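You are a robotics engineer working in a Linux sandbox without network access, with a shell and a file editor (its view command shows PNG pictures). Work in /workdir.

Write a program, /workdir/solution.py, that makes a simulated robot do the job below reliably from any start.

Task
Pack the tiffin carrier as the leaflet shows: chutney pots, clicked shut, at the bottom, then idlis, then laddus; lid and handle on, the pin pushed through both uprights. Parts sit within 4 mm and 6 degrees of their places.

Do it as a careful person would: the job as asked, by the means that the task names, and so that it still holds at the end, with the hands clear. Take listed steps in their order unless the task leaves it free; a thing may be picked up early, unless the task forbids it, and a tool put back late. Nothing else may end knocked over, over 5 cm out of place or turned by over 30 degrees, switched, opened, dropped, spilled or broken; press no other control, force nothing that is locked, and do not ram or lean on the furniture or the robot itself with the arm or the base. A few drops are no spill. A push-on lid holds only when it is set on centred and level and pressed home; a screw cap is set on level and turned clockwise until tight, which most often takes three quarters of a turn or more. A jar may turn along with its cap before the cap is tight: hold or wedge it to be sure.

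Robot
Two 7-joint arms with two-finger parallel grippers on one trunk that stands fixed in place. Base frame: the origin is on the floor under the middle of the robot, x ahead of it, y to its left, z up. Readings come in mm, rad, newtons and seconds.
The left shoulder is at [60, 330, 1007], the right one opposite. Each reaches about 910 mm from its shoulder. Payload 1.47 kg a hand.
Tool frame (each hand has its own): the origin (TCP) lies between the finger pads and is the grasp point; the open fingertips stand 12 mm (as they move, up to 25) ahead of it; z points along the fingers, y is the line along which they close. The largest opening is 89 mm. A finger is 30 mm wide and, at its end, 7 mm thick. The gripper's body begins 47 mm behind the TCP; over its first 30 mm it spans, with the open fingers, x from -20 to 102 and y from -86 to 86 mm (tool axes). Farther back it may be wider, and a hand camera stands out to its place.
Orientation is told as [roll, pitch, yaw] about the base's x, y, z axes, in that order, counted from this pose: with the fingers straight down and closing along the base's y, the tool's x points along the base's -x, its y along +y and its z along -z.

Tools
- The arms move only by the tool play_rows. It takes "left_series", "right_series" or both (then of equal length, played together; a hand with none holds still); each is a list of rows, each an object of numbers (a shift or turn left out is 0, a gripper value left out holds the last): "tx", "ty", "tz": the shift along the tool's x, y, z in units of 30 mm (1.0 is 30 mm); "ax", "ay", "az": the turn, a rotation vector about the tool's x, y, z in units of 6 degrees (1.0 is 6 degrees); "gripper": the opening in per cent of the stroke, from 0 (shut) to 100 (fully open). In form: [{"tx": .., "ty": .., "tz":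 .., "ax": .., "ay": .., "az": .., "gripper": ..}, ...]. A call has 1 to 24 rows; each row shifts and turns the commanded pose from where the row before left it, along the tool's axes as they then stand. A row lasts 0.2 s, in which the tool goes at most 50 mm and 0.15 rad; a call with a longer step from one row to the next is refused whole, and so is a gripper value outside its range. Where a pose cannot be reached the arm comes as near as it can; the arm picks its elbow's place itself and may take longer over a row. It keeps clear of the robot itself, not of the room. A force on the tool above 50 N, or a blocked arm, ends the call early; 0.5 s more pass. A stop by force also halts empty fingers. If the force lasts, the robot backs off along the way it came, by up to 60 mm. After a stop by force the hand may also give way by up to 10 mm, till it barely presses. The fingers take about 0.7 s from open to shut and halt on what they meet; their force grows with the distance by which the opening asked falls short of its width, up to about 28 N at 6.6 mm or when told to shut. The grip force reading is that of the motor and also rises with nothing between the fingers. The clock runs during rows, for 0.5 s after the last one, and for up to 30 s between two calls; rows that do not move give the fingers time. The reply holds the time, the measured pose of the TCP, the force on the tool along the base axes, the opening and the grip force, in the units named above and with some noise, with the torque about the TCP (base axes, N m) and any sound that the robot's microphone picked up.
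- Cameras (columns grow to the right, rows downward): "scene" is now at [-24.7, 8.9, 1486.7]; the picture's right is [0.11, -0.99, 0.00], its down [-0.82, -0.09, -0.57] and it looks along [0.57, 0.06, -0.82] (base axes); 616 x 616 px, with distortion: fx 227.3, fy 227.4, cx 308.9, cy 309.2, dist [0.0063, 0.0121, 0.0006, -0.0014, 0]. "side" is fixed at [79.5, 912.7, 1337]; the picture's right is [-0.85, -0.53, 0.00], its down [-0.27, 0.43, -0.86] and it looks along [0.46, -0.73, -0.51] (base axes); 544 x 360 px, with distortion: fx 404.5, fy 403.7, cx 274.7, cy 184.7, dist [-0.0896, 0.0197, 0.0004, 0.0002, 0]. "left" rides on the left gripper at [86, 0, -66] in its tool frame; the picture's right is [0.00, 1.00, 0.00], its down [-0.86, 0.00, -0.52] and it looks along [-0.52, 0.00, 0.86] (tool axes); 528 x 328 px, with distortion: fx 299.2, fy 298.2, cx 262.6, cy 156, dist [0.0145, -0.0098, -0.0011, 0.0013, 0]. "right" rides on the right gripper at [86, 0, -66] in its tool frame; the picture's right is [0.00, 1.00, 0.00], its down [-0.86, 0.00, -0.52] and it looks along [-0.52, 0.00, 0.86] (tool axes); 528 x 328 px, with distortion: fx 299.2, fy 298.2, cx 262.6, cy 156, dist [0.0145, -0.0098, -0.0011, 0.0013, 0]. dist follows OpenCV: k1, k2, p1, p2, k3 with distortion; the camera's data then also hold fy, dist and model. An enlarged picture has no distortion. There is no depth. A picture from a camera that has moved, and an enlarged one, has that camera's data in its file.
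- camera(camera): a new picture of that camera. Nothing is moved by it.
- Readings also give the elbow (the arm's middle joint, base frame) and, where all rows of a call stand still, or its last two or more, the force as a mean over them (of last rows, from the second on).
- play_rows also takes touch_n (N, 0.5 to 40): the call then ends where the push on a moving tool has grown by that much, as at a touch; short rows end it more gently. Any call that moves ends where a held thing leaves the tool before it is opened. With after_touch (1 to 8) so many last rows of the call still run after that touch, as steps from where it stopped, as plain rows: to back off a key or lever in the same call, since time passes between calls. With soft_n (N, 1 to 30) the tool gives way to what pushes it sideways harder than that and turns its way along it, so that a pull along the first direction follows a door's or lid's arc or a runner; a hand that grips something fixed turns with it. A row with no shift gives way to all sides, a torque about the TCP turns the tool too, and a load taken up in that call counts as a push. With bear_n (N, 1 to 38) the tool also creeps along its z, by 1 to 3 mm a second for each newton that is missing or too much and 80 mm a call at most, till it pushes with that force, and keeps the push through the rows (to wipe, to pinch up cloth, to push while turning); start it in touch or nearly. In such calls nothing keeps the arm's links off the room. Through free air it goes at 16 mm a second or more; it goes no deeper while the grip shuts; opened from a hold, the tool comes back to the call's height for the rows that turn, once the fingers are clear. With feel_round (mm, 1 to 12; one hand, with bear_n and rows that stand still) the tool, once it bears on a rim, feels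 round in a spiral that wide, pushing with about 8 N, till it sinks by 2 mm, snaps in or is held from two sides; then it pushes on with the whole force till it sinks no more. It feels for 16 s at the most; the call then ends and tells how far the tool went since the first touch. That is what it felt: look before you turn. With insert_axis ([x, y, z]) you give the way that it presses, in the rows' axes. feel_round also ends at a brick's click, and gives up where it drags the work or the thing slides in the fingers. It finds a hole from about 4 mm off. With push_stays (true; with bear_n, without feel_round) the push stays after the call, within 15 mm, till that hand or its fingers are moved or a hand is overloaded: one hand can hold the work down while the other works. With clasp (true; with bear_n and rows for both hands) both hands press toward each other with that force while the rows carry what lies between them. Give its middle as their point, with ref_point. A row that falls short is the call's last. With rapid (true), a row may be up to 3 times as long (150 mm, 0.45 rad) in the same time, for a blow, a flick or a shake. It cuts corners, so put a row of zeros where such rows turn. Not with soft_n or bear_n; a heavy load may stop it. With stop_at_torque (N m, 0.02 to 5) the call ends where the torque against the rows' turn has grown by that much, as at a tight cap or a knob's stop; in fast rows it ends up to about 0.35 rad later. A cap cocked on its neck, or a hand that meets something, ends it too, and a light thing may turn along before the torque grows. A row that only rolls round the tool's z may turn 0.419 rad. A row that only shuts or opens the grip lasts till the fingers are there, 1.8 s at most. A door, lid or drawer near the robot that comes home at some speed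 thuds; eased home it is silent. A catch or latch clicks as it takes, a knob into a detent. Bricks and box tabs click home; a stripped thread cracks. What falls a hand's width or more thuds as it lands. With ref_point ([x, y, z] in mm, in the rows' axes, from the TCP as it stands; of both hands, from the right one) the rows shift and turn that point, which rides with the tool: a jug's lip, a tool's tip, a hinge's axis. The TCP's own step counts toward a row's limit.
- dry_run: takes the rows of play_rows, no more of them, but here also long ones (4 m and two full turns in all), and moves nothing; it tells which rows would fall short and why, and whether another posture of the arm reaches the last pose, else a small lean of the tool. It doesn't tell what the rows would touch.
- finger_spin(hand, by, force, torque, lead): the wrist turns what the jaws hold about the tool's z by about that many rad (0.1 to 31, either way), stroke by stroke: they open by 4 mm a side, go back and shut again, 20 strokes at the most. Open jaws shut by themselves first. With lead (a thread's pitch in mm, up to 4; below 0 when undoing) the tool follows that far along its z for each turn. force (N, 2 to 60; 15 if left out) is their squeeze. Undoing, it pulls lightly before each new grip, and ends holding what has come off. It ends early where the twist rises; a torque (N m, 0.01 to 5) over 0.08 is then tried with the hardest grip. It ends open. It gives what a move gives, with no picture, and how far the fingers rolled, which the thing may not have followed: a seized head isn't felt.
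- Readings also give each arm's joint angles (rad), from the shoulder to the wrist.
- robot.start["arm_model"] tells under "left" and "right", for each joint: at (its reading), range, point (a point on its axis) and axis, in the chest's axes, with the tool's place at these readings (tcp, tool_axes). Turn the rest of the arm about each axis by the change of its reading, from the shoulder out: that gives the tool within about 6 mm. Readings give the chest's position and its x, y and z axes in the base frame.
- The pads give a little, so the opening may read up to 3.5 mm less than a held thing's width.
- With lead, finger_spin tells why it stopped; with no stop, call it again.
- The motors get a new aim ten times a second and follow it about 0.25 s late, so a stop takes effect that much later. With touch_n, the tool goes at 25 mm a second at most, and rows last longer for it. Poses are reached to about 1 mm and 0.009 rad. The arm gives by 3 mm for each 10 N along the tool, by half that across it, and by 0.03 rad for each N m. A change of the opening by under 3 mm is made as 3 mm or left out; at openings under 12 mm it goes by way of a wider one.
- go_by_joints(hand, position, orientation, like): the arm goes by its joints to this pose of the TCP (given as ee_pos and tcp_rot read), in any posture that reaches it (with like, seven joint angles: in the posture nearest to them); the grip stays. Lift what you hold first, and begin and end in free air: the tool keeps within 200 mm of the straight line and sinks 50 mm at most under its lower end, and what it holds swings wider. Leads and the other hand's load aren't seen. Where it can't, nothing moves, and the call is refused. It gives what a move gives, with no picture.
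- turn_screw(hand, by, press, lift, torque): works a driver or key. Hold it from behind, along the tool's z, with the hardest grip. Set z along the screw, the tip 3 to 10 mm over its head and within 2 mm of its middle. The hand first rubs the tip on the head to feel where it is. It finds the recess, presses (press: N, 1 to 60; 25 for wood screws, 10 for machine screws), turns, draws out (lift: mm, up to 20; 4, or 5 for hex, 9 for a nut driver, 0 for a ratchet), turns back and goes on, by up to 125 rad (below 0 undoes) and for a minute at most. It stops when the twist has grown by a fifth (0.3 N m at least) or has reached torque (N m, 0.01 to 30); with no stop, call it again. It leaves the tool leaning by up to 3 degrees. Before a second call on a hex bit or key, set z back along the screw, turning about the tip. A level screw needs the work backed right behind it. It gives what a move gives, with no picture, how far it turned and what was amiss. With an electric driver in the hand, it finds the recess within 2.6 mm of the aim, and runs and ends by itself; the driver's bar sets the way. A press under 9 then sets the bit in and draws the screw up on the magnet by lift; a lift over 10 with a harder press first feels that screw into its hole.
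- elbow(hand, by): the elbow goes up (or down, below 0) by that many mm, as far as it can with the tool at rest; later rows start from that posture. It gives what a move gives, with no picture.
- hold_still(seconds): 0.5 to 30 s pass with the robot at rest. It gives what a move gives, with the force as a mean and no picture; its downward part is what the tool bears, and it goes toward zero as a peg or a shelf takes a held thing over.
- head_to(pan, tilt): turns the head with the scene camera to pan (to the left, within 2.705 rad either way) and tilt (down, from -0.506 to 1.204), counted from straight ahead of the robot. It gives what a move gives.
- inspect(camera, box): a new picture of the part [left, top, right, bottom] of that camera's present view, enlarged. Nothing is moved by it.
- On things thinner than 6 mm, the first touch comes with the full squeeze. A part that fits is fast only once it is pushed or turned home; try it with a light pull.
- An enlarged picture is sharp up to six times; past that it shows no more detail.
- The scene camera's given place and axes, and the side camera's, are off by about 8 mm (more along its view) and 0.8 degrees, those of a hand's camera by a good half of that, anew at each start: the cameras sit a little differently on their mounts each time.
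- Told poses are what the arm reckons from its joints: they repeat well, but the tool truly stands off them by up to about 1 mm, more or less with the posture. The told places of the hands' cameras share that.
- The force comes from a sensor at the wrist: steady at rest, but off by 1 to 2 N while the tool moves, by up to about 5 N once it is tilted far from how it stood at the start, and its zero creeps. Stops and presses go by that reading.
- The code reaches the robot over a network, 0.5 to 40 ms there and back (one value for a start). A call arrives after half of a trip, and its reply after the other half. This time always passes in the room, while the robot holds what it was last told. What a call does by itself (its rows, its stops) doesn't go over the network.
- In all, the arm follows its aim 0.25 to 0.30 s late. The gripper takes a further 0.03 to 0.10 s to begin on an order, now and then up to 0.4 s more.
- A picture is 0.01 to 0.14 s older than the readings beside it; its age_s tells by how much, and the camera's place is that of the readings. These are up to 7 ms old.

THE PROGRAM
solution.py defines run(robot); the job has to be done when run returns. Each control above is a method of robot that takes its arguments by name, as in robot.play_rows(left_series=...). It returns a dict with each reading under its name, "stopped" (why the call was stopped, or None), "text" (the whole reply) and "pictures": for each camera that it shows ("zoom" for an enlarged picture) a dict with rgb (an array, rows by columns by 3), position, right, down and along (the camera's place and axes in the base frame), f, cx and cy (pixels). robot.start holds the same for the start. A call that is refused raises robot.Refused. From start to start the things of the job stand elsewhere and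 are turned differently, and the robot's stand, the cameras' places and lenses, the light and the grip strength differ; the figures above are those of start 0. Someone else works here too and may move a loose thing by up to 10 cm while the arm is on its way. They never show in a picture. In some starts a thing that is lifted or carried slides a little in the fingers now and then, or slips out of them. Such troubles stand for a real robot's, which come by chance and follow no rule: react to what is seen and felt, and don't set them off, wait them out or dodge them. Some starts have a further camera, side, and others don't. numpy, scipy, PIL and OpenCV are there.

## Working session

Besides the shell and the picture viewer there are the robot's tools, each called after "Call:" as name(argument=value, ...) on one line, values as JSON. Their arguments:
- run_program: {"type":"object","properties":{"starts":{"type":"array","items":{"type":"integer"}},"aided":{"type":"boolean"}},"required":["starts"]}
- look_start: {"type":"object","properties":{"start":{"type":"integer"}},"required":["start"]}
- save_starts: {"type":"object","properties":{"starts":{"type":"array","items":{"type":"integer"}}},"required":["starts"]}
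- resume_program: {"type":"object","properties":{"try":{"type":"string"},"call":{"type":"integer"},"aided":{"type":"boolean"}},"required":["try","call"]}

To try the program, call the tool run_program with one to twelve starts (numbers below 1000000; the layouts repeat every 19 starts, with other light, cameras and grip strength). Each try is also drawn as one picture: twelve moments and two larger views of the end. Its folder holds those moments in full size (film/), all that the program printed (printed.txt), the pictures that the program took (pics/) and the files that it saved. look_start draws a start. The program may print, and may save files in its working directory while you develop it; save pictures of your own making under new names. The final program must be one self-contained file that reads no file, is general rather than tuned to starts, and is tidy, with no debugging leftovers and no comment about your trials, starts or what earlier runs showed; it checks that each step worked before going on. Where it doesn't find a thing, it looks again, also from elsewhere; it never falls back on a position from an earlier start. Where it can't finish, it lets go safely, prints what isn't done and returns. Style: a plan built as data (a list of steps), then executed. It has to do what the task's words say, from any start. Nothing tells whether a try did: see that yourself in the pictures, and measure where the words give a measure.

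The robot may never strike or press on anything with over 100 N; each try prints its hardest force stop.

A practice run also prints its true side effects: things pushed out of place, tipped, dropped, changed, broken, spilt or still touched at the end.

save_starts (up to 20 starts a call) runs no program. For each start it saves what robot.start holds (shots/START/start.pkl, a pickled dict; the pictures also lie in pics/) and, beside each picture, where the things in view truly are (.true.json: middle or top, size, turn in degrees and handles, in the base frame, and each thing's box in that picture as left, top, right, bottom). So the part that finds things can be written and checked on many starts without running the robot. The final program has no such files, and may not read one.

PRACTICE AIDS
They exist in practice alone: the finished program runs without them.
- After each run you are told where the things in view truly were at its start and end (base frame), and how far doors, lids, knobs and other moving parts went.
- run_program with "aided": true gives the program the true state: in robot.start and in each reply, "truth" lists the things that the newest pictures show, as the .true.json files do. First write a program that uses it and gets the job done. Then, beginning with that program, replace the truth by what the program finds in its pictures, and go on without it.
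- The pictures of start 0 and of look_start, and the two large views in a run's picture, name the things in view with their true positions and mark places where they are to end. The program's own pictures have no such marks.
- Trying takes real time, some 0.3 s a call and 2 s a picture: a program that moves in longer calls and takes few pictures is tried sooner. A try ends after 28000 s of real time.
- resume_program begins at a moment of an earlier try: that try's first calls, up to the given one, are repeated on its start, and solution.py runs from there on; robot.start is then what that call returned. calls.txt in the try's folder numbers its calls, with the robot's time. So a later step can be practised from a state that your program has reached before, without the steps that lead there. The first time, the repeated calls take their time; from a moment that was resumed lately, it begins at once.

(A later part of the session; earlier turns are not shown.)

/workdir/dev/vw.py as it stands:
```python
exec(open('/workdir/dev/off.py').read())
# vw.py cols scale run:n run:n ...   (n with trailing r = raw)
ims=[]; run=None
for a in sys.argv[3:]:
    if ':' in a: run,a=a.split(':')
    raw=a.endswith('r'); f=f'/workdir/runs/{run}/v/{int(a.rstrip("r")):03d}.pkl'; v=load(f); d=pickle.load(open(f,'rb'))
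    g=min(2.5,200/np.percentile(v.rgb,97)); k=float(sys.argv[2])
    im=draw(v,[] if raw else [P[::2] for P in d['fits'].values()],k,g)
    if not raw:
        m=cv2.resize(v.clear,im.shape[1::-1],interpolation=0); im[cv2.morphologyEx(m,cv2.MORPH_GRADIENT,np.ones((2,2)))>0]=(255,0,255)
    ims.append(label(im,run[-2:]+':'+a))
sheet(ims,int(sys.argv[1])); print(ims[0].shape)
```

```bash
cd /workdir; cat src/d_scan.py; sed -n 1,249p src/b_shapes.py
```

```text
# ---------------------------------------------------------------- finding things

@dataclass(eq=False)
class Thing:
    kind: str
    pose: Pose
    packed: bool = False                       # it is part of the carrier
    checked: bool = False                      # it has been seen to sit in its place there
    shut: bool = False                         # a pot whose cap has clicked

    @property
    def solids(self):
        return [self.pose(cloud) for cloud in SOLIDS[self.kind]]

    @property
    def footprint(self):
        return cv2.convexHull(np.vstack(self.solids)[:, :2].astype(np.float32))

    def gap_to(self, place):
        """How far a place lies outside of the thing, seen from above."""
        return -cv2.pointPolygonTest(self.footprint, (float(place[0]), float(place[1])), True)


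@dataclass(frozen=True)
class Sign:
    """The patch of colour that gives a kind of thing away."""
    colour: str
    half_size: tuple                           # a radius, or half a length and half a width
    height: float
    count: int = 1                             # how many such things there are
    yaws: tuple = (0,)                         # how the patch may be turned
    doubt: tuple = (8.0, 0.0)                  # how far off (mm, degrees) the patch may tell the pose
    origin: tuple = (0, 0, 0)                  # the thing's origin, from the table under the patch
    sure: float = 0.5                          # the share of its outline that has to lie on edges


SIGNS = {
    "leaflet": Sign("pale", (16, LEAFLET[1]), 0, yaws=tuple(range(-30, 31, 3)), doubt=(10, 4), origin=(-16, 0, 0), sure=0.4),
    "tray": Sign("tray", TRAY[:2], TRAY[2], yaws=tuple(range(0, 180, 6)), doubt=(8, 4), sure=0.2),
    "tin": Sign("pale", (56,), TIN_HEIGHT, 3, doubt=(12, 90)),
    "lid": Sign("pale", (58,), 6, doubt=(12, 0), sure=0.55),
    "frame": Sign("pale", (60,), FRAME_FLOOR, doubt=(12, 90), sure=0.55),
    "cap": Sign("cap", (25,), 5, 3),
    "laddu": Sign("laddu", (19,), 21, 3, origin=(0, 0, TRAY_FLOOR)),
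    "pot": Sign("pot", (20,), POT_HEIGHT, 3, doubt=(5, 0), sure=0.25),
    "idli": Sign("pale", (24,), 16, 3, origin=(0, 0, TRAY_FLOOR), sure=0.65),
    "handle": Sign("black", (30, 10), BAR_HEIGHT, yaws=tuple(range(0, 180, 10)), doubt=(21, 12), sure=0.45),
    "pin": Sign("black", (9,), 16, doubt=(9, 180), origin=(0, 0, 16), sure=0.5),
}


def colour_chart(views, chart, colour, z):
    """Where that colour lies at height z, and where any of the views sees."""
    seen = np.array([view.from_above(chart, z, view.clear) for view in views])
    found = np.array([view.from_above(chart, z, view.coloured(colour)) for view in views])
    return found.sum(0) / (seen.sum(0) + 1e-3) * seen.max(0), seen.max(0)


def table_top(views, z):
    """The corners of the table's top, as far as the views show it."""
    chart = Chart([100, -900], [1000, 900], 4.0)
    green = (colour_chart(views, chart, "table", z)[0] > 0.5).astype(np.uint8)
    patches = cv2.findContours(cv2.morphologyEx(green, cv2.MORPH_OPEN, disc_kernel(2)),
                               cv2.RETR_EXTERNAL, cv2.CHAIN_APPROX_NONE)[0]
    if not patches:
        raise Trouble("the table is not in sight")
    hull = cv2.convexHull(max(patches, key=cv2.contourArea))
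    return chart.place(hull[:, 0], z)


def patches(views, sign, top, most):
    """Poses over the table at which a patch of the sign's colour and shape shows, the best first."""
    chart, z = Chart(top.min(0) - 40, top.max(0) + 40, 2.0 if min(sign.half_size) < 15 else 3.0), top[0, 2]
    found, seen = colour_chart(views, chart, sign.colour, z + sign.height)
    ticks = chart.scale * np.arange(-(n := int(np.linalg.norm(sign.half_size) / chart.scale) + 5), n + 1)
    cells, scores = np.dstack(np.meshgrid(ticks, ticks)), []
    for yaw in sign.yaws:
        flat = np.abs(cells @ turned(yaw)[:2, :2])
        outside = (np.linalg.norm(flat, axis=-1, keepdims=True) if len(sign.half_size) == 1 else flat) - sign.half_size
        inner, outer = (cv2.filter2D(found, -1, kernel) / np.maximum(cv2.filter2D(seen, -1, kernel), 0.6 * kernel.sum())
                        for kernel in (np.float32(outside.max(-1) < 0), np.float32(np.abs(outside.max(-1) - 7) < 5)))
        scores.append(inner - 0.7 * outer)
    over_table = cv2.fillConvexPoly(np.zeros(chart.shape, np.uint8), np.int32((top[:, :2] - chart.low) / chart.scale), 1)
    away_from_ends = cv2.erode(over_table, np.ones((1 + 2 * int(sign.height / chart.scale), 1)))
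    best, poses = np.max(scores, 0) * away_from_ends, []
    while len(poses) < most and best.max() > 0.2:
        row, column = np.unravel_index(best.argmax(), best.shape)
        yaw = sign.yaws[np.argmax([score[row, column] for score in scores])]
        poses.append(standing(chart.place([column, row], z), yaw) * Pose(sign.origin))
        cv2.circle(best, (int(column), int(row)), int(1.3 * max(sign.half_size) / chart.scale), 0, -1)
    return poses


def best_view(views, points):
    return max(views, key=lambda view: view.shows(points).mean() / view.grain(points.mean(0)) ** 0.2)


def colour_share(views, kind, pose):
    """How much of the thing's telling patch has its colour, as far as it is in view."""
    sign = SIGNS[kind]
    spots = pose(0.6 * square(1.0, 0.25) * [sign.half_size[0], sign.half_size[-1], 0] + sign.height * UP - sign.origin)
    coloured = sum(sample(view.coloured(sign.colour), view.pixels(spots)).sum() for view in views)
    return (coloured + 1) / (sum(view.shows(spots).sum() for view in views) + 1)


def centre(views, outline, pose, reach):
    """Fits a round outline that lies within reach of that pose, at its height."""
    view, step = best_view(views, pose(outline(1e4 * UP)[:, :3])), float(np.clip(reach / 5, 1.5, 3.0))
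    shifts = square(reach, step)
    pose = search(view, outline, [pose], shifts[np.linalg.norm(shifts, axis=1) < reach + 4.0], step)
    pose = search(view, outline, [pose], square(step, step / 3), step / 3)
    return fit(views, outline, pose, UNTURNED, step / 1.5)


def locate(views, kind, pose, reach, turn):
    """Measures a thing that lies within reach (mm) and turn (degrees) of that pose; also returns how sure that is."""
    outline, view = OUTLINES[kind], best_view(views, pose(np.vstack(SOLIDS[kind])[::10]))
    step = float(np.clip(reach / 5, 1.5, 3.0))
    if kind in ROUND:
        pose, support, share = centre(views, outline, pose, reach)
    elif kind in TWO_PARTS:
        pose, support, _ = centre(views, TWO_PARTS[kind][0], pose, reach)
        if support < 0.4:
            return pose, 0.0
        pose, support, share = fit(views, outline, search(view, TWO_PARTS[kind][1], spun(pose, turn)), ON_TABLE, 1.5)
    else:
        pose, support, share = fit(views, outline, search(view, outline, spun(pose, turn), square(reach, step), step), ON_TABLE)
    return pose, support * min(1.0, 4 * share * len(views), 4 * colour_share(views, kind, pose))


def in_fingers(view, kind, pose, pivot):
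    """Measures a held thing, which may have slid or have turned about the pivot's y; also returns how sure that is."""
    outline, freedom = OUTLINES[kind], np.array([3, 1, 3, 1, 8, 1]) * (1, 1, 1, kind == "tin", 1, kind not in ROUND)
    pitches = [pivot * Pose([0, 0, 0], turned(pitch=pitch)) * pivot.inverse() * pose for pitch in range(-24, 25, 4)]
    far = search(view, outline, pitches, square(9.0, 1.5, [pivot.R[:, 0], UP]))
    unmoved, near, far = (fit([view], outline, start, free, 1.5, 0.4, pivot) for start, free in (
        (pose, freedom * (1, 1, 0, 1, kind not in SMALL, 1)), (pose, freedom), (far, freedom)))
    moved = far if far[1] > near[1] + 0.05 else near
    slight = (moved[0] * pose.inverse())(pivot.p)[2] > pivot.p[2] - 2.0 and moved[0].angle_to(pose) < 3.0
    found, support, _ = unmoved if slight or moved[1] < unmoved[1] + (0.06 if kind in SMALL else 0.15) else moved
    return found, support * min(1.0, 4 * colour_share([view], kind, found))


def scan(views, top, wanted, known=()):
    """The things that the views show over top, besides the known ones; wanted tells how many of each kind."""
    def vacant(pose):
        return all(other.gap_to(pose.p) > 0 for other in [*known, *things]
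                   if other.kind != "tray" and (other.kind != "tin" or kind not in SMALL))

    things = []
    for kind, count in wanted.items():
        sign = SIGNS[kind]
        guesses = patches(views, sign, top, count + (5 if sign.colour in ("pale", "black") else 1)) if count else []
        found = [locate(views, kind, guess, *sign.doubt) for guess in guesses if vacant(guess)]
        for pose, sureness in sorted(found, key=lambda candidate: -candidate[1]):
            if sureness > sign.sure and count and vacant(pose):
                things.append(Thing(kind, pose))
                count -= 1
                for view in views if kind == "leaflet" else ():
                    view.hide(things[-1].solids, 3.0)
    return things
# ---------------------------------------------------------------- the parts

TIN_OUTER, TIN_INNER, TIN_HEIGHT, TIN_FLOOR, TIN_PITCH = 58.5, 55.7, 48.0, 4.0, 44.0
FRAME_DISC, FRAME_FLOOR, FRAME_HEIGHT = 60.0, 4.0, 180.0
UPRIGHT, UPRIGHT_THICKNESS, HOLE_HEIGHT = 62.0, 3.0, 162.5
POT_RADIUS, POT_HEIGHT, CAP_RADIUS, CAP_HEIGHT = 22.0, 30.0, 24.85, 9.0
LID_RADIUS, KNOB_RADIUS, LID_HEIGHT = 58.7, 24.0, 19.0
BAR_HEIGHT, BAR_RADIUS = 50.0, 9.2
PIN_KNOB, PIN_TIP = 12.0, 162.0                # along the pin from the middle of its knob
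LADDU_RADIUS, LADDU_HEIGHT = 19.0, 35.0
TRAY, TRAY_FLOOR, WALL_HEIGHT = np.array([121.0, 76.0, 12.0]), 4.0, 420.0
LEAFLET = np.array([150.0, 211.0, 260.0])      # how far it leans back, half its width, its height


def stroke(*corners, weight=1.0, spacing=1.5):
    """Outline samples along straight lines; each row is a point, a direction and a weight."""
    corners = np.array(corners, float)
    lines = np.diff(corners, axis=0)
    lengths = np.linalg.norm(lines, axis=1)
    counts = np.maximum(np.round(lengths / spacing), 1).astype(int)
    line = np.repeat(np.arange(len(lines)), counts)
    share = (np.arange(len(line)) - (np.cumsum(counts) - counts)[line] + 0.5) / counts[line]
    return np.column_stack([corners[line] + share[:, None] * lines[line], unit(lines)[line], weight * (lengths / counts)[line]])


def circle(radius, z, spacing=2.0):
    angles = np.linspace(0, 2 * np.pi, max(12, int(2 * np.pi * radius / spacing)), endpoint=False)
    return np.column_stack([radius * np.cos(angles), radius * np.sin(angles), np.full_like(angles, z)])


def ring(radius, z, weight=1.0):
    points = circle(radius, z)
    return np.column_stack([points, np.cross(UP, points) / radius, np.full(len(points), 2.0 * weight)])


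def facing(samples, eye, sign=1):
    """The samples on that side of a round thing which faces the eye (or, with sign -1, faces away)."""
    flat = samples[:, :2]
    return samples[sign * np.sum(flat * (eye[:2] - flat), 1) > 0]


def beside_drum(samples, eye, radius, top):
    """The samples that an upright drum about the origin does not hide."""
    points = samples[:, :3]
    way = (eye - points)[:, :2] * np.clip((top - points[:, 2:]) / np.maximum(eye[2] - points[:, 2:], 1e-3), 0, 1)
    along = np.clip(-np.sum(points[:, :2] * way, 1) / (np.sum(way ** 2, 1) + 1e-9), 0, 1)
    return samples[(np.linalg.norm(points[:, :2] + along[:, None] * way, axis=1) > radius) | (points[:, 2] > top)]


def through_mouth(samples, eye, radius, top):
    """The samples that are seen through the round mouth of a vessel."""
    points = samples[:, :3]
    crossing = points + (eye - points) * (top - points[:, 2:]) / (eye[2] - points[:, 2:])
    return samples[np.linalg.norm(crossing[:, :2], axis=1) < radius]


def contour(cloud, eye, weight=1.0):
    """The silhouette of a convex solid."""
    ahead = unit(cloud.mean(0) - eye)
    right = unit(np.cross(ahead, np.eye(3)[np.abs(ahead).argmin()]))
    rays = cloud - eye
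    flat = 1e3 * np.column_stack([rays @ right, rays @ np.cross(ahead, right)]) / (rays @ ahead)[:, None]
    order = cv2.convexHull(flat.astype(np.float32), returnPoints=False).ravel()
    return stroke(*cloud[np.append(order, order[0])], weight=weight)


def slab(corners, thickness, eye, weight=1.0):
    """The visible edges of a convex plate; thickness is the vector from one face to the other."""
    front, thickness = np.array(corners, float), np.array(thickness, float)
    edges = np.roll(front, -1, 0) - front
    outward = np.cross(edges, thickness)
    outward *= np.sign(np.sum(outward * (front - front.mean(0)), 1))[:, None]
    side_seen = np.sum(outward * (eye - front), 1) > 0
    rows = []
    for face, normal in ((front, -thickness), (front + thickness, thickness)):
        face_seen = normal @ (eye - face[0]) > 0
        rows += [stroke(a, a + edge, weight=weight) for a, edge, seen in zip(face, edges, side_seen) if seen or face_seen]
    return np.vstack(rows + [stroke(a, a + thickness, weight=weight)
                             for a, seen in zip(front, side_seen | np.roll(side_seen, 1)) if seen])


def drum(radius, bottom, top, spacing=4.0):
    """Points on the wall of an upright drum."""
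    return np.vstack([circle(radius, z, spacing) for z in np.linspace(bottom, top, int((top - bottom) / spacing) + 2)])


def roller(radius, first, last, z=0.0):
    """Points on the wall of a drum that lies along x."""
    return drum(radius, first, last, 2.5)[:, ::-1] + z * UP


def block(low, high, spacing=4.0):
    """Points that fill a box."""
    axes = [np.linspace(a, b, int(abs(b - a) / spacing) + 2) for a, b in zip(low, high)]
    return np.stack(np.meshgrid(*axes), -1).reshape(-1, 3)


def bun(radius, height, fullness):
    """Points on a round piece of food."""
    levels = [circle(1.0, np.sin(a), 0.17) * [np.cos(a) ** fullness, np.cos(a) ** fullness, 1]
              for a in np.linspace(-1.5, 1.5, 19)]
    return np.vstack(levels) * [radius, radius, height / 2] + height / 2 * UP


def lathe(*profile):
    """Points on a round thing whose profile runs through these radii and heights."""
    corners = np.array(profile, float)
    between = np.vstack([corners, (corners[1:] + corners[:-1]) / 2])
    return np.vstack([circle(radius, z, 3.0) for radius, z in between])


def rounded_rectangle(half_x, half_y, radius, z):
    angles = np.radians(np.arange(7.5, 360, 15))
    arcs = np.column_stack([np.cos(angles), np.sin(angles)])
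    flat = np.sign(arcs) * [half_x - radius, half_y - radius] + radius * arcs
    return np.column_stack([flat, np.full(len(flat), z)])


def rim_outline(eye):
    return np.vstack([ring(TIN_OUTER - 0.3, TIN_HEIGHT), facing(ring(TIN_INNER - 0.2, TIN_HEIGHT, 0.7), eye),
                      facing(ring(TIN_INNER - 0.2, TIN_HEIGHT - 0.9, 0.7), eye, -1)])


def lug_outline(eye):
    plates = [slab([[sx * 58.5, y, 24], [sx * 67, y, 24], [sx * 67, y, 40], [sx * 58.5, y, 40]], [0, 1.6, 0], eye)
              for sx in (-1, 1) for y in (-11.0, 9.4)]
    samples = beside_drum(np.vstack(plates), eye, TIN_OUTER, TIN_HEIGHT)
    return samples[(samples[:, 2] > 39.9) | (np.abs(samples[:, 0]) > 66.9)]


def tin_outline(eye):
    floor = through_mouth(np.vstack([ring(53.0, 3.6, 0.5), ring(TIN_INNER, 6.0, 0.5)]), eye, TIN_INNER, TIN_HEIGHT)
    return np.vstack([rim_outline(eye), floor, facing(ring(57.0, 6.2, 0.7), eye), lug_outline(eye)])


def upright_outline(eye, above=FRAME_FLOOR):
    """The frame's two uprights, from that height up."""
    profile = [(-8, above), (8, above), (8, 173), (3, FRAME_HEIGHT), (-3, FRAME_HEIGHT), (-8, 173)]
    samples = np.vstack([slab([[x - UPRIGHT_THICKNESS / 2, y, z] for y, z in profile], [UPRIGHT_THICKNESS, 0, 0], eye)
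                         for x in (-UPRIGHT, UPRIGHT)])
    samples[:, 6] *= np.where(samples[:, 2] > 172.0, 2.0, 0.35)
    return samples[samples[:, 2] > above + 0.1]


def disc_outline(_eye):
    return ring(FRAME_DISC, FRAME_FLOOR)


def frame_outline(eye):
    return np.vstack([disc_outline(eye), upright_outline(eye)])


def pot_outline(eye):
    wall = contour(SOLIDS["pot"][0], eye)
    wall[wall[:, 2] < POT_HEIGHT - 0.1, 6] *= 0.5
    chutney = through_mouth(ring(20.3, 24.7, 0.7), eye, POT_RADIUS - 1.0, POT_HEIGHT)
    return np.vstack([wall, facing(ring(POT_RADIUS - 1.0, POT_HEIGHT), eye), chutney])


def cap_outline(eye):
    return np.vstack([contour(SOLIDS["cap"][0], eye), facing(ring(CAP_RADIUS, CAP_HEIGHT - 1.0, 0.3), eye),
                      ring(20.0, CAP_HEIGHT, 0.4)])


def lid_outline(eye):
    edge = beside_drum(ring(LID_RADIUS, 6.0), eye, KNOB_RADIUS, LID_HEIGHT)
    return np.vstack([edge, ring(KNOB_RADIUS - 1.1, LID_HEIGHT), facing(ring(KNOB_RADIUS, 10.0, 0.5), eye)])


def plate_outline(_eye):
    """The top of the handle's plate with its two slots."""
    def oblong(x0, x1, y, weight):
        return stroke(*[[x, side * y, 3.0] for x, side in ((x0, -1), (x1, -1), (x1, 1), (x0, 1), (x0, -1))], weight=weight)

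    return np.vstack([oblong(-69, 69, 15, 1.0), oblong(59.4, 64.6, 9, 1.5), oblong(-64.6, -59.4, 9, 1.5)])


def handle_outline(eye):
    return np.vstack([plate_outline(eye), contour(SOLIDS["handle"][1], eye)])


def shaft_outline(eye):
    samples = contour(SOLIDS["pin"][1], eye)
    return samples[samples[:, 0] > PIN_KNOB + 4]


def pin_outline(eye):
    return np.vstack([contour(SOLIDS["pin"][0], eye, 2.0), shaft_outline(eye)])


def tray_outline(_eye):
    corners = rounded_rectangle(*TRAY[:2], 18.0, TRAY[2])
    return stroke(*corners, corners[0], spacing=3.0)


def leaflet_outline(_eye):
    back, side, top = LEAFLET
    return stroke([back / 3, -side, top / 3], [0, -side, 0], [0, side, 0], [back / 3, side, top / 3], spacing=4.0)


def silhouette(kind):
    return lambda eye: contour(SOLIDS[kind][0], eye)


SOLIDS = {
    "frame": [drum(FRAME_DISC, 0, FRAME_FLOOR)]
    + [block([x - 1.5, -8, 0], [x + 1.5, 8, FRAME_HEIGHT]) for x in (-UPRIGHT, UPRIGHT)],
    "tin": [np.vstack([drum(TIN_OUTER, 0, TIN_HEIGHT), *(circle(TIN_INNER, z, 1.3) for z in np.arange(8, TIN_HEIGHT + 1, 4))])]
    + [block([x, -11, 24], [x + 8, 11, 40]) for x in (-67, 59)],
    "pot": [np.vstack([drum(POT_RADIUS, 24, POT_HEIGHT, 2.0), drum(POT_RADIUS, 3.5, 20), circle(18.5, 0)])],
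    "cap": [drum(CAP_RADIUS, 0, CAP_HEIGHT - 1.0, 2.0)],
    "idli": [lathe((16.6, 0), (23.4, 6.5), (23.6, 14), (21.5, 17.7), (11.2, 22.9))],
    "laddu": [bun(LADDU_RADIUS, LADDU_HEIGHT, 0.76)],
    "lid": [np.vstack([drum(LID_RADIUS, 0, 6), circle(42, 9, 5)]), drum(KNOB_RADIUS, 10, LID_HEIGHT)],
    "handle": [block([-69, -15, 0], [69, 15, 3]), roller(BAR_RADIUS, -30, 30, BAR_HEIGHT)]
    + [block([x - 2, -12, 3], [x + 2, 12, BAR_HEIGHT]) for x in (-44, 44)],
    "pin": [roller(7.6, -PIN_KNOB, PIN_KNOB),
            np.vstack([roller(2.3, PIN_KNOB, PIN_TIP - 4), roller(0.6, PIN_TIP - 0.1, PIN_TIP)])],
    "tray": [tray_outline(None)[:, :3]],
    "wall": [block([-400, 0, 0], [400, 0, WALL_HEIGHT], 12.0)],
    "leaflet": [block([0, -1, 0], [1, 1, 0], 0.04) @ [LEAFLET * [1, 0, 1], LEAFLET * [0, 1, 0], [0, 0, 0]]],
}
OUTLINES = {
    "frame": frame_outline, "tin": tin_outline, "pot": pot_outline, "cap": cap_outline,
    "idli": silhouette("idli"), "laddu": silhouette("laddu"), "lid": lid_outline, "handle": handle_outline,
    "pin": pin_outline, "tray": tray_outline, "leaflet": leaflet_outline,
}
TWO_PARTS = {"tin": (rim_outline, lug_outline), "frame": (disc_outline, upright_outline)}
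FOOD = ("idli", "laddu")
SMALL = ("pot", "cap", *FOOD)
ROUND = (*SMALL, "lid")


def finger_boxes(opening):
    """The moving parts of the gripper in the tool frame, each as its lowest and highest corner."""
    half, tip = opening / 2, tip_ahead(opening)
    parts = [(15.5, half, half + 6.7, tip - 40, tip), (8, half, half + 14, tip - 40, tip - 7),
             (14, half - 4, half + 17, tip - 56, tip - 38), (10, half, half + 28, tip - 66, tip - 52),
             (6, half, half + 46, tip - 84, tip - 62)]
    return np.array([[[-x, min(side * y0, side * y1), z0], [x, max(side * y0, side * y1), z1]]
                     for x, y0, y1, z0, z1 in parts for side in (-1, 1)])


BODY_BOXES = np.array([                        # the rest of the hand: body, flange, camera, its stalk, cable box
    [[-24, -52, -70], [29.5, 52, -49]], [[-27, -50, -90], [31, 50, -70]], [[-32, -48, -115], [33.5, 48, -90]],
    [[-38, -46, -290], [38, 46, -115]], [[72, -15, -104], [110, 15, -65]], [[33, -12, -130], [85, 12, -88]],
    [[-59, -16, -120], [-33, 16, -83]]])
```

```bash
cd /workdir; cat src/f_plan.py
```

```text
# ---------------------------------------------------------------- planning grasps

LIFT = 55.0                                    # every grasp is entered and left by this much of straight way
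EASY_REACH = 620.0                             # from a shoulder, seen from above
CARRIER_YAW = -90.0                            # the pin then goes in from the right
ALL_ROUND = tuple(range(0, 360, 15))


@dataclass(frozen=True)
class Grip:
    """How a kind of thing is held."""
    width: float
    height: float                              # of the grasp point, over the thing's origin
    tips: float                                # how far the fingertips reach past the grasp point
    stations: tuple = ((0, 0, 0),)             # x and y of the grasp point, and the tool's yaw
    spins: tuple = ALL_ROUND                   # turns that leave the thing as it was
    leans: tuple = (0, -4, 4, -8, 8, -12, 12, -16, 16, -22, 22)
    rolls: tuple = (0,)
    shifts: tuple = (0,)                       # of the fingers along their own width
    ground: float = -99.0                      # the fingertips' corners stay above this height
    room: float = 16.0                         # the fingers come down this much wider than the thing
    release: float = 16.0                      # and let go this much wider

    def holds(self):
        """The ways to hold the thing, as the tool's pose in the thing's frame."""
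        for (x, y, yaw), lean, roll, shift in itertools.product(self.stations, self.leans, self.rolls, self.shifts):
            hold = tool_pose([x, y, self.height], yaw, lean, roll) * Pose([shift, 0, self.tips - tip_ahead(self.width)])
            lowest = hold([[-15, 0, tip_ahead(self.width)], [15, 0, tip_ahead(self.width)]])[:, 2].min()
            yield hold.raised(max(0.0, self.ground - lowest))


FACETS = 90.0 + 11.25 * np.arange(-2.5, 3)     # a tin's wall is made of flat strips; the fingers take one by its middle
RIM_STATIONS = tuple((*(56.2 * heading(azimuth))[:2], azimuth + side) for azimuth in FACETS for side in (-90, 90))
GRIPS = {
    "frame": Grip(3, 162, 14, ((UPRIGHT, 0, 90), (UPRIGHT, 0, -90)), (0, 180), (0, -10, 10, -20, 20), room=26),
    "tin": Grip(5.2, 36, 12, RIM_STATIONS, (0, 180), (0, -10, 10, -20, 20), room=22),
    "pot": Grip(44, 22, 8, shifts=(-3, 3), release=4),
    "cap": Grip(49.5, 4, 3, shifts=(-3, 3), ground=0.8, room=14, release=3.6),
    "idli": Grip(48, 13, 7, spins=tuple(range(0, 360, 36)), shifts=(-2.5, 2.5), ground=4, room=9, release=4),
    "laddu": Grip(38, 17, 7, spins=tuple(range(0, 360, 36)), shifts=(-4, 4), room=10, release=4),
    "lid": Grip(48, 15, 3.5, leans=(0, -6, 6, -12, 12), ground=10),
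    "handle": Grip(18, BAR_HEIGHT, 15, spins=(0, 180), leans=(0, -10, 10), rolls=(0, -10, 10, -20, 20), room=20),
    "pin": Grip(16, 0, 13, ((-5, 0, 180),), (0,), (0, -10, 10, -20, 20), (0, -10, 10, -20, 20), ground=-14, room=18, release=12),
}


@dataclass
class Move:
    """One thing's way from where it is to a place."""
    arm: Arm
    thing: Thing
    grasp: Pose                                # the tool in the thing's frame
    opening: float                             # of the fingers as they come down on it
    spin: Pose                                 # the thing in the frame of its place
    cost: float


def clearance(tool, boxes, cloud):
    """How far the points stay from these boxes of the tool frame; below 0 some lie inside."""
    local = np.float32(tool.R.T @ (cloud - tool.p).T)
    local = local[:, np.all((local.T > boxes[:, 0].min(0) - 20) & (local.T < boxes[:, 1].max(0) + 20), 1)]
    if local.size == 0:
        return 20.0
    middles, halves = np.float32(boxes.mean(1)).T, np.float32(boxes[:, 1] - boxes[:, 0]).T / 2
    outside = np.abs(local[:, None] - middles[..., None]) - halves[..., None]
    deepest = float(outside.max(0).min())
    return deepest if deepest < 0 else float(np.sqrt(np.sum(np.maximum(outside, 0) ** 2, 0).min()))


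@functools.lru_cache(maxsize=32)
def hand_boxes(opening):
    return np.vstack([finger_boxes(opening), BODY_BOXES])


def cruising(world, tool, load=None):
    """The tool's pose raised till the fingers, and a load given in the tool frame, pass over everything."""
    points = block([-16, -40, 0], [16, 40, 25], 100) if load is None else np.vstack([load, [0, 0, 25]])
    return tool.raised(world.skyline + 13.0 - tool(points)[:, 2].min())


def off_wall(world, arm, tool):
    """The tool's pose, swung about the shoulder till the arm has room to turn without its elbow meeting the wall."""
    swings = [tool] + [arm.swung(tool, UP, angle) for angle in range(3, 46, 3)]
    return next((pose for pose in swings if world.from_wall(pose.p) > 380.0 or pose.p[2] > world.z + WALL_HEIGHT), swings[-1])


def reaches(world, arm, tool):
    """How easily an arm reaches a pose with its wrist clear of the wall: below 0 it does not."""
    return min(arm.slack(tool), 2 * (world.from_wall(tool([0, 0, -WRIST_BACK])) - WRIST_BULGE - 10.0))


def crowding(tool, boxes, obstacles, give=0.0):
    """How tight it is for the hand among the obstacles, of which those without a margin may give way by so much."""
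    cost = 0.0
    for cloud, margin in obstacles:
        gap = clearance(tool, boxes, cloud) - margin
        if gap < (0.0 if margin else -give):
            return np.inf
        cost += max(0.0, 8.0 / (gap + 2.0) - 0.5) if gap > 0 else 3.5 - 3.0 * gap
    return cost


def straining(world, arm, tool, load, obstacles):
    """How hard it is for an arm to come down to a tool pose with that load; infinite where it cannot."""
    slack = min(reaches(world, arm, tool), arm.slack(tool.raised(LIFT)))
    if slack < 3.0:
        return np.inf
    high, cost = cruising(world, tool, load), 40.0 / (slack + 5.0)
    inward = arm.within_reach(high).p - high.p
    if not inward.any():
        return cost
    boxes = np.vstack([hand_boxes(60.0), [[load.min(0), load.max(0)]]])
    return cost + 0.02 * np.linalg.norm(inward) + crowding(tool.raised(LIFT + 10).shifted(inward), boxes, obstacles)


def plan_move(world, arms, thing, place, failed=()):
    """The least awkward way to bring a thing to a place in one grasp, or None; it shuns tool poses that have failed."""
    def cheapest(pose, turns, opening, obstacles, give, budget):
        """For each arm, the cost and the turn of the best way to hold the thing at that pose."""
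        choice, boxes = {arm: (budget[arm], None) for arm in arms if budget[arm] > 0}, hand_boxes(opening)
        for turn in (standing([0, 0, 0], angle) for angle in turns if choice):
            tool = pose * turn * hold
            tight = crowding(tool, boxes, obstacles, give)
            tight += sum(2.0 for other in failed if apart(tool.p, other.p) < 20.0 and tool.angle_to(other) < 7.0)
            for arm in (arm for arm in choice if tight < choice[arm][0]):
                cost = tight + straining(world, arm, tool, load, obstacles)
                choice[arm] = (cost, turn) if cost < choice[arm][0] else choice[arm]
        return {arm: found for arm, found in choice.items() if found[1]}

    grip, best = GRIPS[thing.kind], None
    at_pick, at_place = world.obstacles(thing.pose.p, thing), world.obstacles(place.p, thing)
    if thing.kind in INWARD and world.frame.gap_to(place.p) < 0:
        at_place.append((np.vstack(world.frame.solids[1:]) - world.inward(thing.kind, place), 1.0))
    spins = ALL_ROUND if thing.kind in ROUND else grip.spins
    opening, give = (grip.width + grip.release, 2.5) if thing.packed else (grip.width + grip.room, 0.5)
    arms = [arm for arm in arms if max(apart(pose.p, arm.shoulder) for pose in (thing.pose, place)) < 860.0]
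    for hold in grip.holds():
        load, ceiling = hold.inverse()(np.vstack(SOLIDS[thing.kind])[::5]), best.cost if best else 1e3
        base = {arm: 0.08 * hold.tilt + 0.01 * max(0.0, apart(thing.pose.p, arm.shoulder) - 500.0) for arm in arms}
        budget = {arm: ceiling - base[arm] for arm in arms}
        placing = cheapest(place, spins, grip.width + grip.release, at_place, 2.5, budget)
        budget = {arm: ceiling - base[arm] - placing[arm][0] if arm in placing else 0.0 for arm in arms}
        for arm, (picking, at) in cheapest(thing.pose, grip.spins, opening, at_pick, give, budget).items():
            cost = base[arm] + placing[arm][0] + picking
            if best is None or cost < best.cost:
                best = Move(arm, thing, at * hold, opening, placing[arm][1] * at.inverse(), cost)
    return best


def free_spots(world, arms, thing):
    """Places on the table where a thing could be set down to be taken anew, the best first."""
    places = world.frame.pose.p + square(300, 20)
    room = world.room_chart([thing])(places) - np.linalg.norm(np.vstack(SOLIDS[thing.kind])[:, :2], axis=1).max()
    stretch = np.array([max(apart(place, arm.shoulder) for arm in arms) for place in places])
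    costs = np.maximum(stretch - EASY_REACH, 0) + 3 * np.maximum(30 - room, 0) + 0.1 * np.linalg.norm(places - thing.pose.p, axis=1)
    return [standing(places[k], CARRIER_YAW).raised(14.0 * (thing.kind == "pin")) for k in np.argsort(costs) if room[k] > 8.0]


def carrier_spot(world, arms):
    """Where the carrier should stand for both hands to work on it; the way there has to be free."""
    start = world.frame.pose.p
    room = world.room_chart(world.packed())
    places = start + square(200, 5)
    ways = start + np.linspace(0, 1, 25)[:, None, None] * (places - start)
    radius = 68.0 if world.packed("tin") else 64.5
    free = room(ways).min(0) >= min(radius + 4.0, room(start[None])[0] - 0.5)
    costs = sum(np.maximum(np.linalg.norm((places - arm.shoulder)[:, :2], axis=1) - EASY_REACH, 0) ** 2 / 50 for arm in arms)
    costs += np.maximum(radius + 25 - room(places), 0) ** 2 / 20 + 0.05 * np.linalg.norm(places - start, axis=1)
    costs[len(places) // 2] -= 12.0
    return standing(places[np.where(free, costs, np.inf).argmin()], CARRIER_YAW)


def plan_carry(world, arms, goal):
    """The arm, its hold on an upright, and the carrier's poses on the way to goal; or None."""
    start, grip, best = world.frame.pose, GRIPS["frame"], (np.inf, None)
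    obstacles = [np.vstack(thing.solids) for thing in world.things if not thing.packed]
    for turn in (wrap(goal.yaw - start.yaw, 180), wrap(goal.yaw - start.yaw + 180, 360)):
        rows = max(np.linalg.norm(goal.p - start.p) / 10.0, abs(turn) / 4.0)
        way = [standing(start.p + s * (goal.p - start.p), start.yaw + s * turn) for s in [0, *gently(rows)]]
        for arm, hold, spin in itertools.product(arms, grip.holds(), grip.spins):
            hold = standing([0, 0, 0], spin) * hold
            tools = [pose * hold for pose in way]
            slack = min(reaches(world, arm, tool) for tool in [*tools[::2], tools[0].raised(40), tools[-1].raised(40)])
            cost = 40.0 / (slack + 5.0) + 0.15 * hold.tilt + 0.01 * abs(turn) if slack > 3.0 else np.inf
            if cost < best[0] and min(clearance(tool, hand_boxes(30), c) for tool in tools[::3] for c in obstacles) > 8.0:
                best = (cost, (arm, hold, way))
    return best[1]


def vantages(world, arms, target, distance, yaws=range(0, 360, 20), leans=(20,)):
    """Arms and tool poses from which a hand camera sees a target; first those that are near and easy to reach."""
    found = []
    for arm, yaw, lean in itertools.product(arms, yaws, leans):
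        pose = viewpoint(target, distance, yaw, lean)
        slack = reaches(world, arm, pose)
        if slack > 8.0 and cruising(world, pose).p[2] < pose.p[2]:
            way = 0.3 * np.linalg.norm(pose.p - arm.aim.p) + 0.5 * abs(arm.twist(pose) - arm.twist(arm.aim))
            found.append((way + 1000.0 / slack, arm, pose))
    return [entry[1:] for entry in sorted(found, key=lambda entry: entry[0])]
```

```bash
cd /workdir; ls runs/042_start63/v | awk -F. '$1>=520 && $1<560' | tr '\n' ' '; python3 dev/vw.py 3 0.9 042_start63:524r 525r 526r 529r 538r 542r
```

```text
524.pkl 525.pkl 526.pkl 529.pkl 532.pkl 535.pkl 538.pkl 542.pkl 546.pkl 550.pkl 553.pkl 555.pkl 556.pkl 557.pkl (554, 554, 3)
```

View /tmp/a.png

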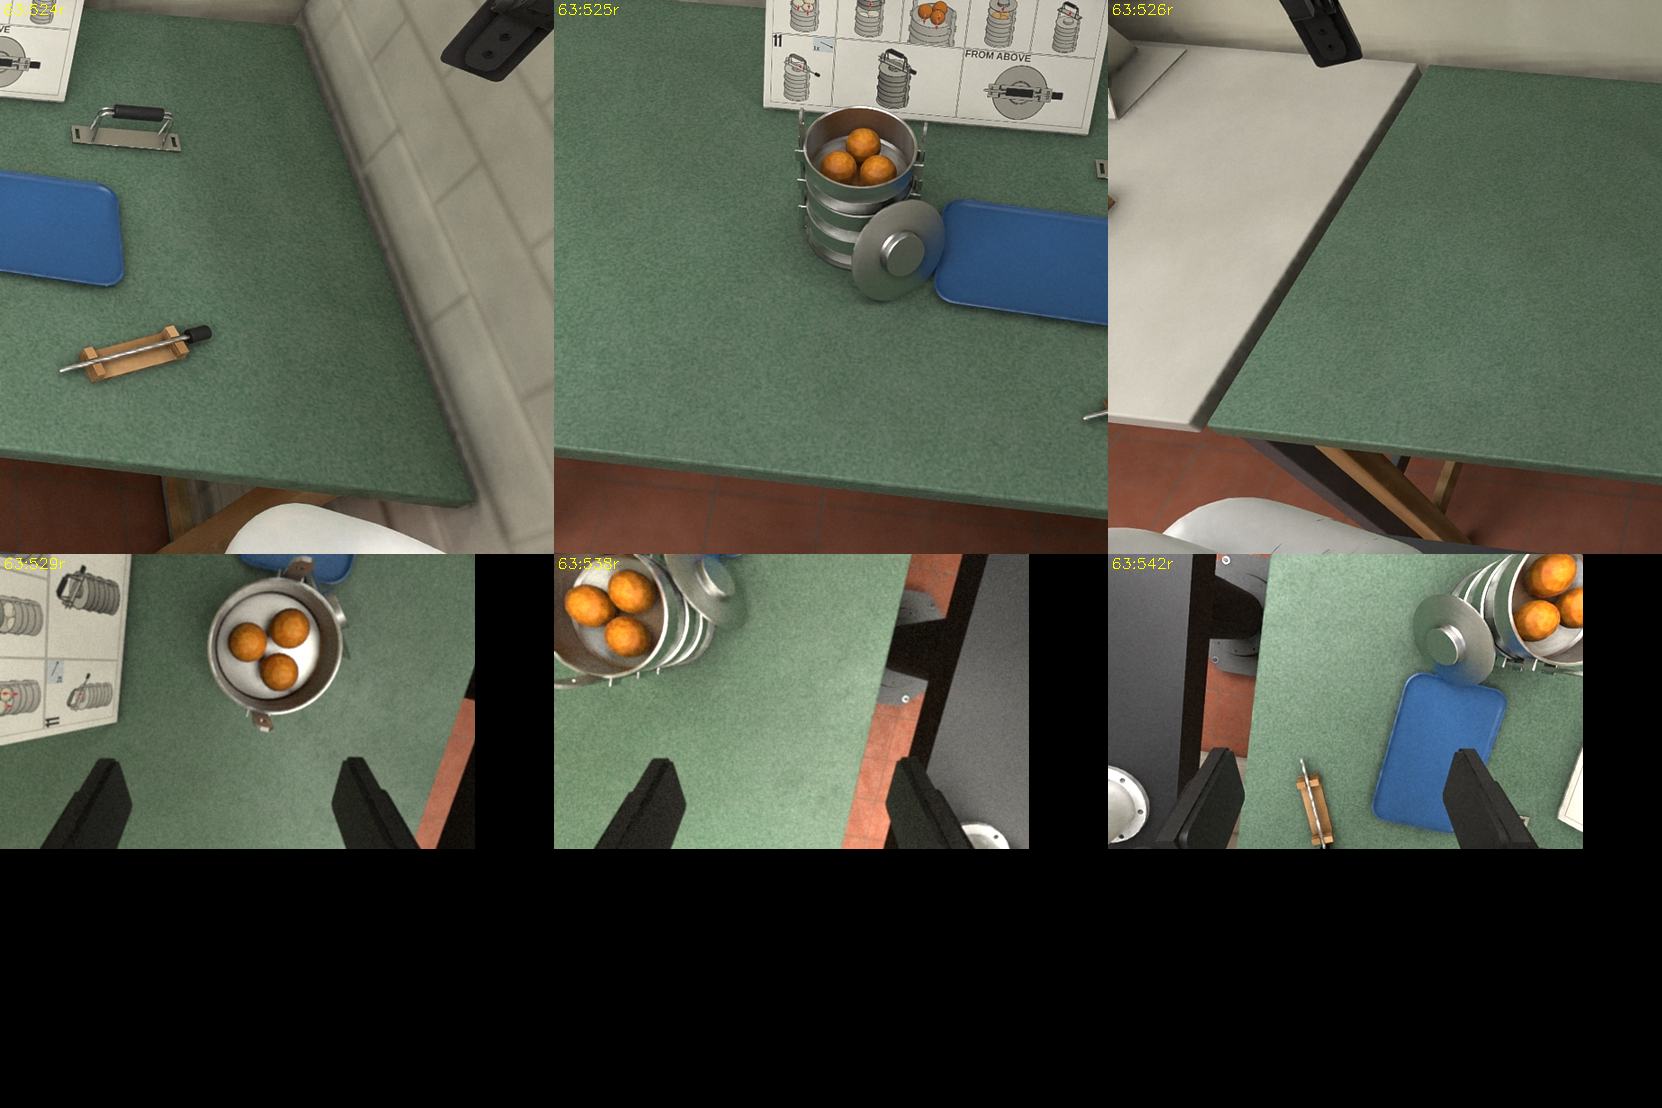

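```bash
cd /workdir; ls -d runs/0[34]* | wc -l; for f in runs/03[3-9]*/log.txt runs/04*/log.txt; do n=$(grep -c "^=====" $f); last=$(grep "^=====" $f | tail -1 | cut -c7-30); first=$(grep "^=====" $f | head -1 | cut -c7-9); s=$(awk '/^=====/{st=$2} /TROUBLE/ && /(left the tool|slipped)/{printf "%s ", st}' $f); sl=$(awk '/^=====/{st=$2} /TROUBLE/ && /slid in/{printf "%s ", st}' $f); echo "$(dirname $f | cut -c6-) from $first to [$last] slips: $s | slid: $sl"; done
```

```text
45
033_start19 from 0 l to [13 pack idli 3 call 297 ] slips:  | slid: 
033_start30 from 0 l to [13 pack idli 3 call 269 ] slips:  | slid: 
034_start19 from 13  to [21 clear the hands call ] slips:  | slid: 
035_start38 from 0 l to [21 clear the hands call ] slips:  | slid: 
035_start39 from 0 l to [20 push the pin through ] slips:  | slid: 
035_start40 from 0 l to [19 put the handle on cal] slips:  | slid: 
035_start41 from 0 l to [18 put the lid on call 4] slips:  | slid: 
035_start42 from 0 l to [20 push the pin through ] slips:  | slid: 
035_start43 from 0 l to [7 click on cap 2 call 15] slips:  | slid: 
035_start44 from 0 l to [21 clear the hands call ] slips: 6 19  | slid: 
035_start45 from 0 l to [2 put tin 1 in the frame] slips:  | slid: 
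037_start40 from 19  to [19 put the handle on cal] slips:  | slid: 
038_start40 from 0 l to [20 push the pin through ] slips:  | slid: 
038_start41 from 0 l to [5 pack pot 3 try 6 call ] slips:  | slid: 4 4 4 4 4 4 5 5 5 5 5 5 5 
039_start40 from 20  to [21 clear the hands try 0] slips:  | slid: 
040_start41 from 0 l to [20 push the pin through ] slips: 11 17  | slid: 
040_start46 from 0 l to [5 pack pot 3 try 6 call ] slips:  | slid: 
040_start47 from 0 l to [21 clear the hands try 0] slips: 3  | slid: 5 5 6 
040_start48 from 0 l to [21 clear the hands try 0] slips:  | slid: 
040_start50 from 0 l to [21 clear the hands try 0] slips: 19  | slid: 
040_start51 from 0 l to [21 clear the hands try 0] slips: 5  | slid: 
041_start41 from 0 l to [21 clear the hands try 0] slips:  | slid: 
041_start46 from 0 l to [21 clear the hands try 0] slips:  | slid: 
041_start48 from 0 l to [21 clear the hands try 0] slips:  | slid: 
041_start52 from 0 l to [21 clear the hands try 0] slips: 14 14  | slid: 
041_start53 from 0 l to [21 clear the hands try 0] slips:  | slid: 
041_start54 from 0 l to [21 clear the hands try 0] slips:  | slid: 
042_start55 from 0 l to [21 clear the hands try 0] slips: 18 18  | slid: 
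042_start56 from 0 l to [21 clear the hands try 0] slips:  | slid: 
042_start57 from 0 l to [0 look at the table try ] slips:  | slid: 
042_start58 from 0 l to [21 clear the hands try 0] slips: 19  | slid: 6 
042_start59 from 0 l to [21 clear the hands try 0] slips:  | slid: 
042_start61 from 0 l to [21 clear the hands try 0] slips: 16  | slid: 
042_start62 from 0 l to [21 clear the hands try 0] slips: 3  | slid: 
042_start63 from 0 l to [18 put the lid on try 6 ] slips: 6 18  | slid: 
042_start64 from 0 l to [21 clear the hands try 0] slips:  | slid: 4 
042_start66 from 0 l to [21 clear the hands try 0] slips:  | slid: 
042_start68 from 0 l to [21 clear the hands try 0] slips:  | slid: 
042_start70 from 0 l to [21 clear the hands try 0] slips:  | slid: 
```

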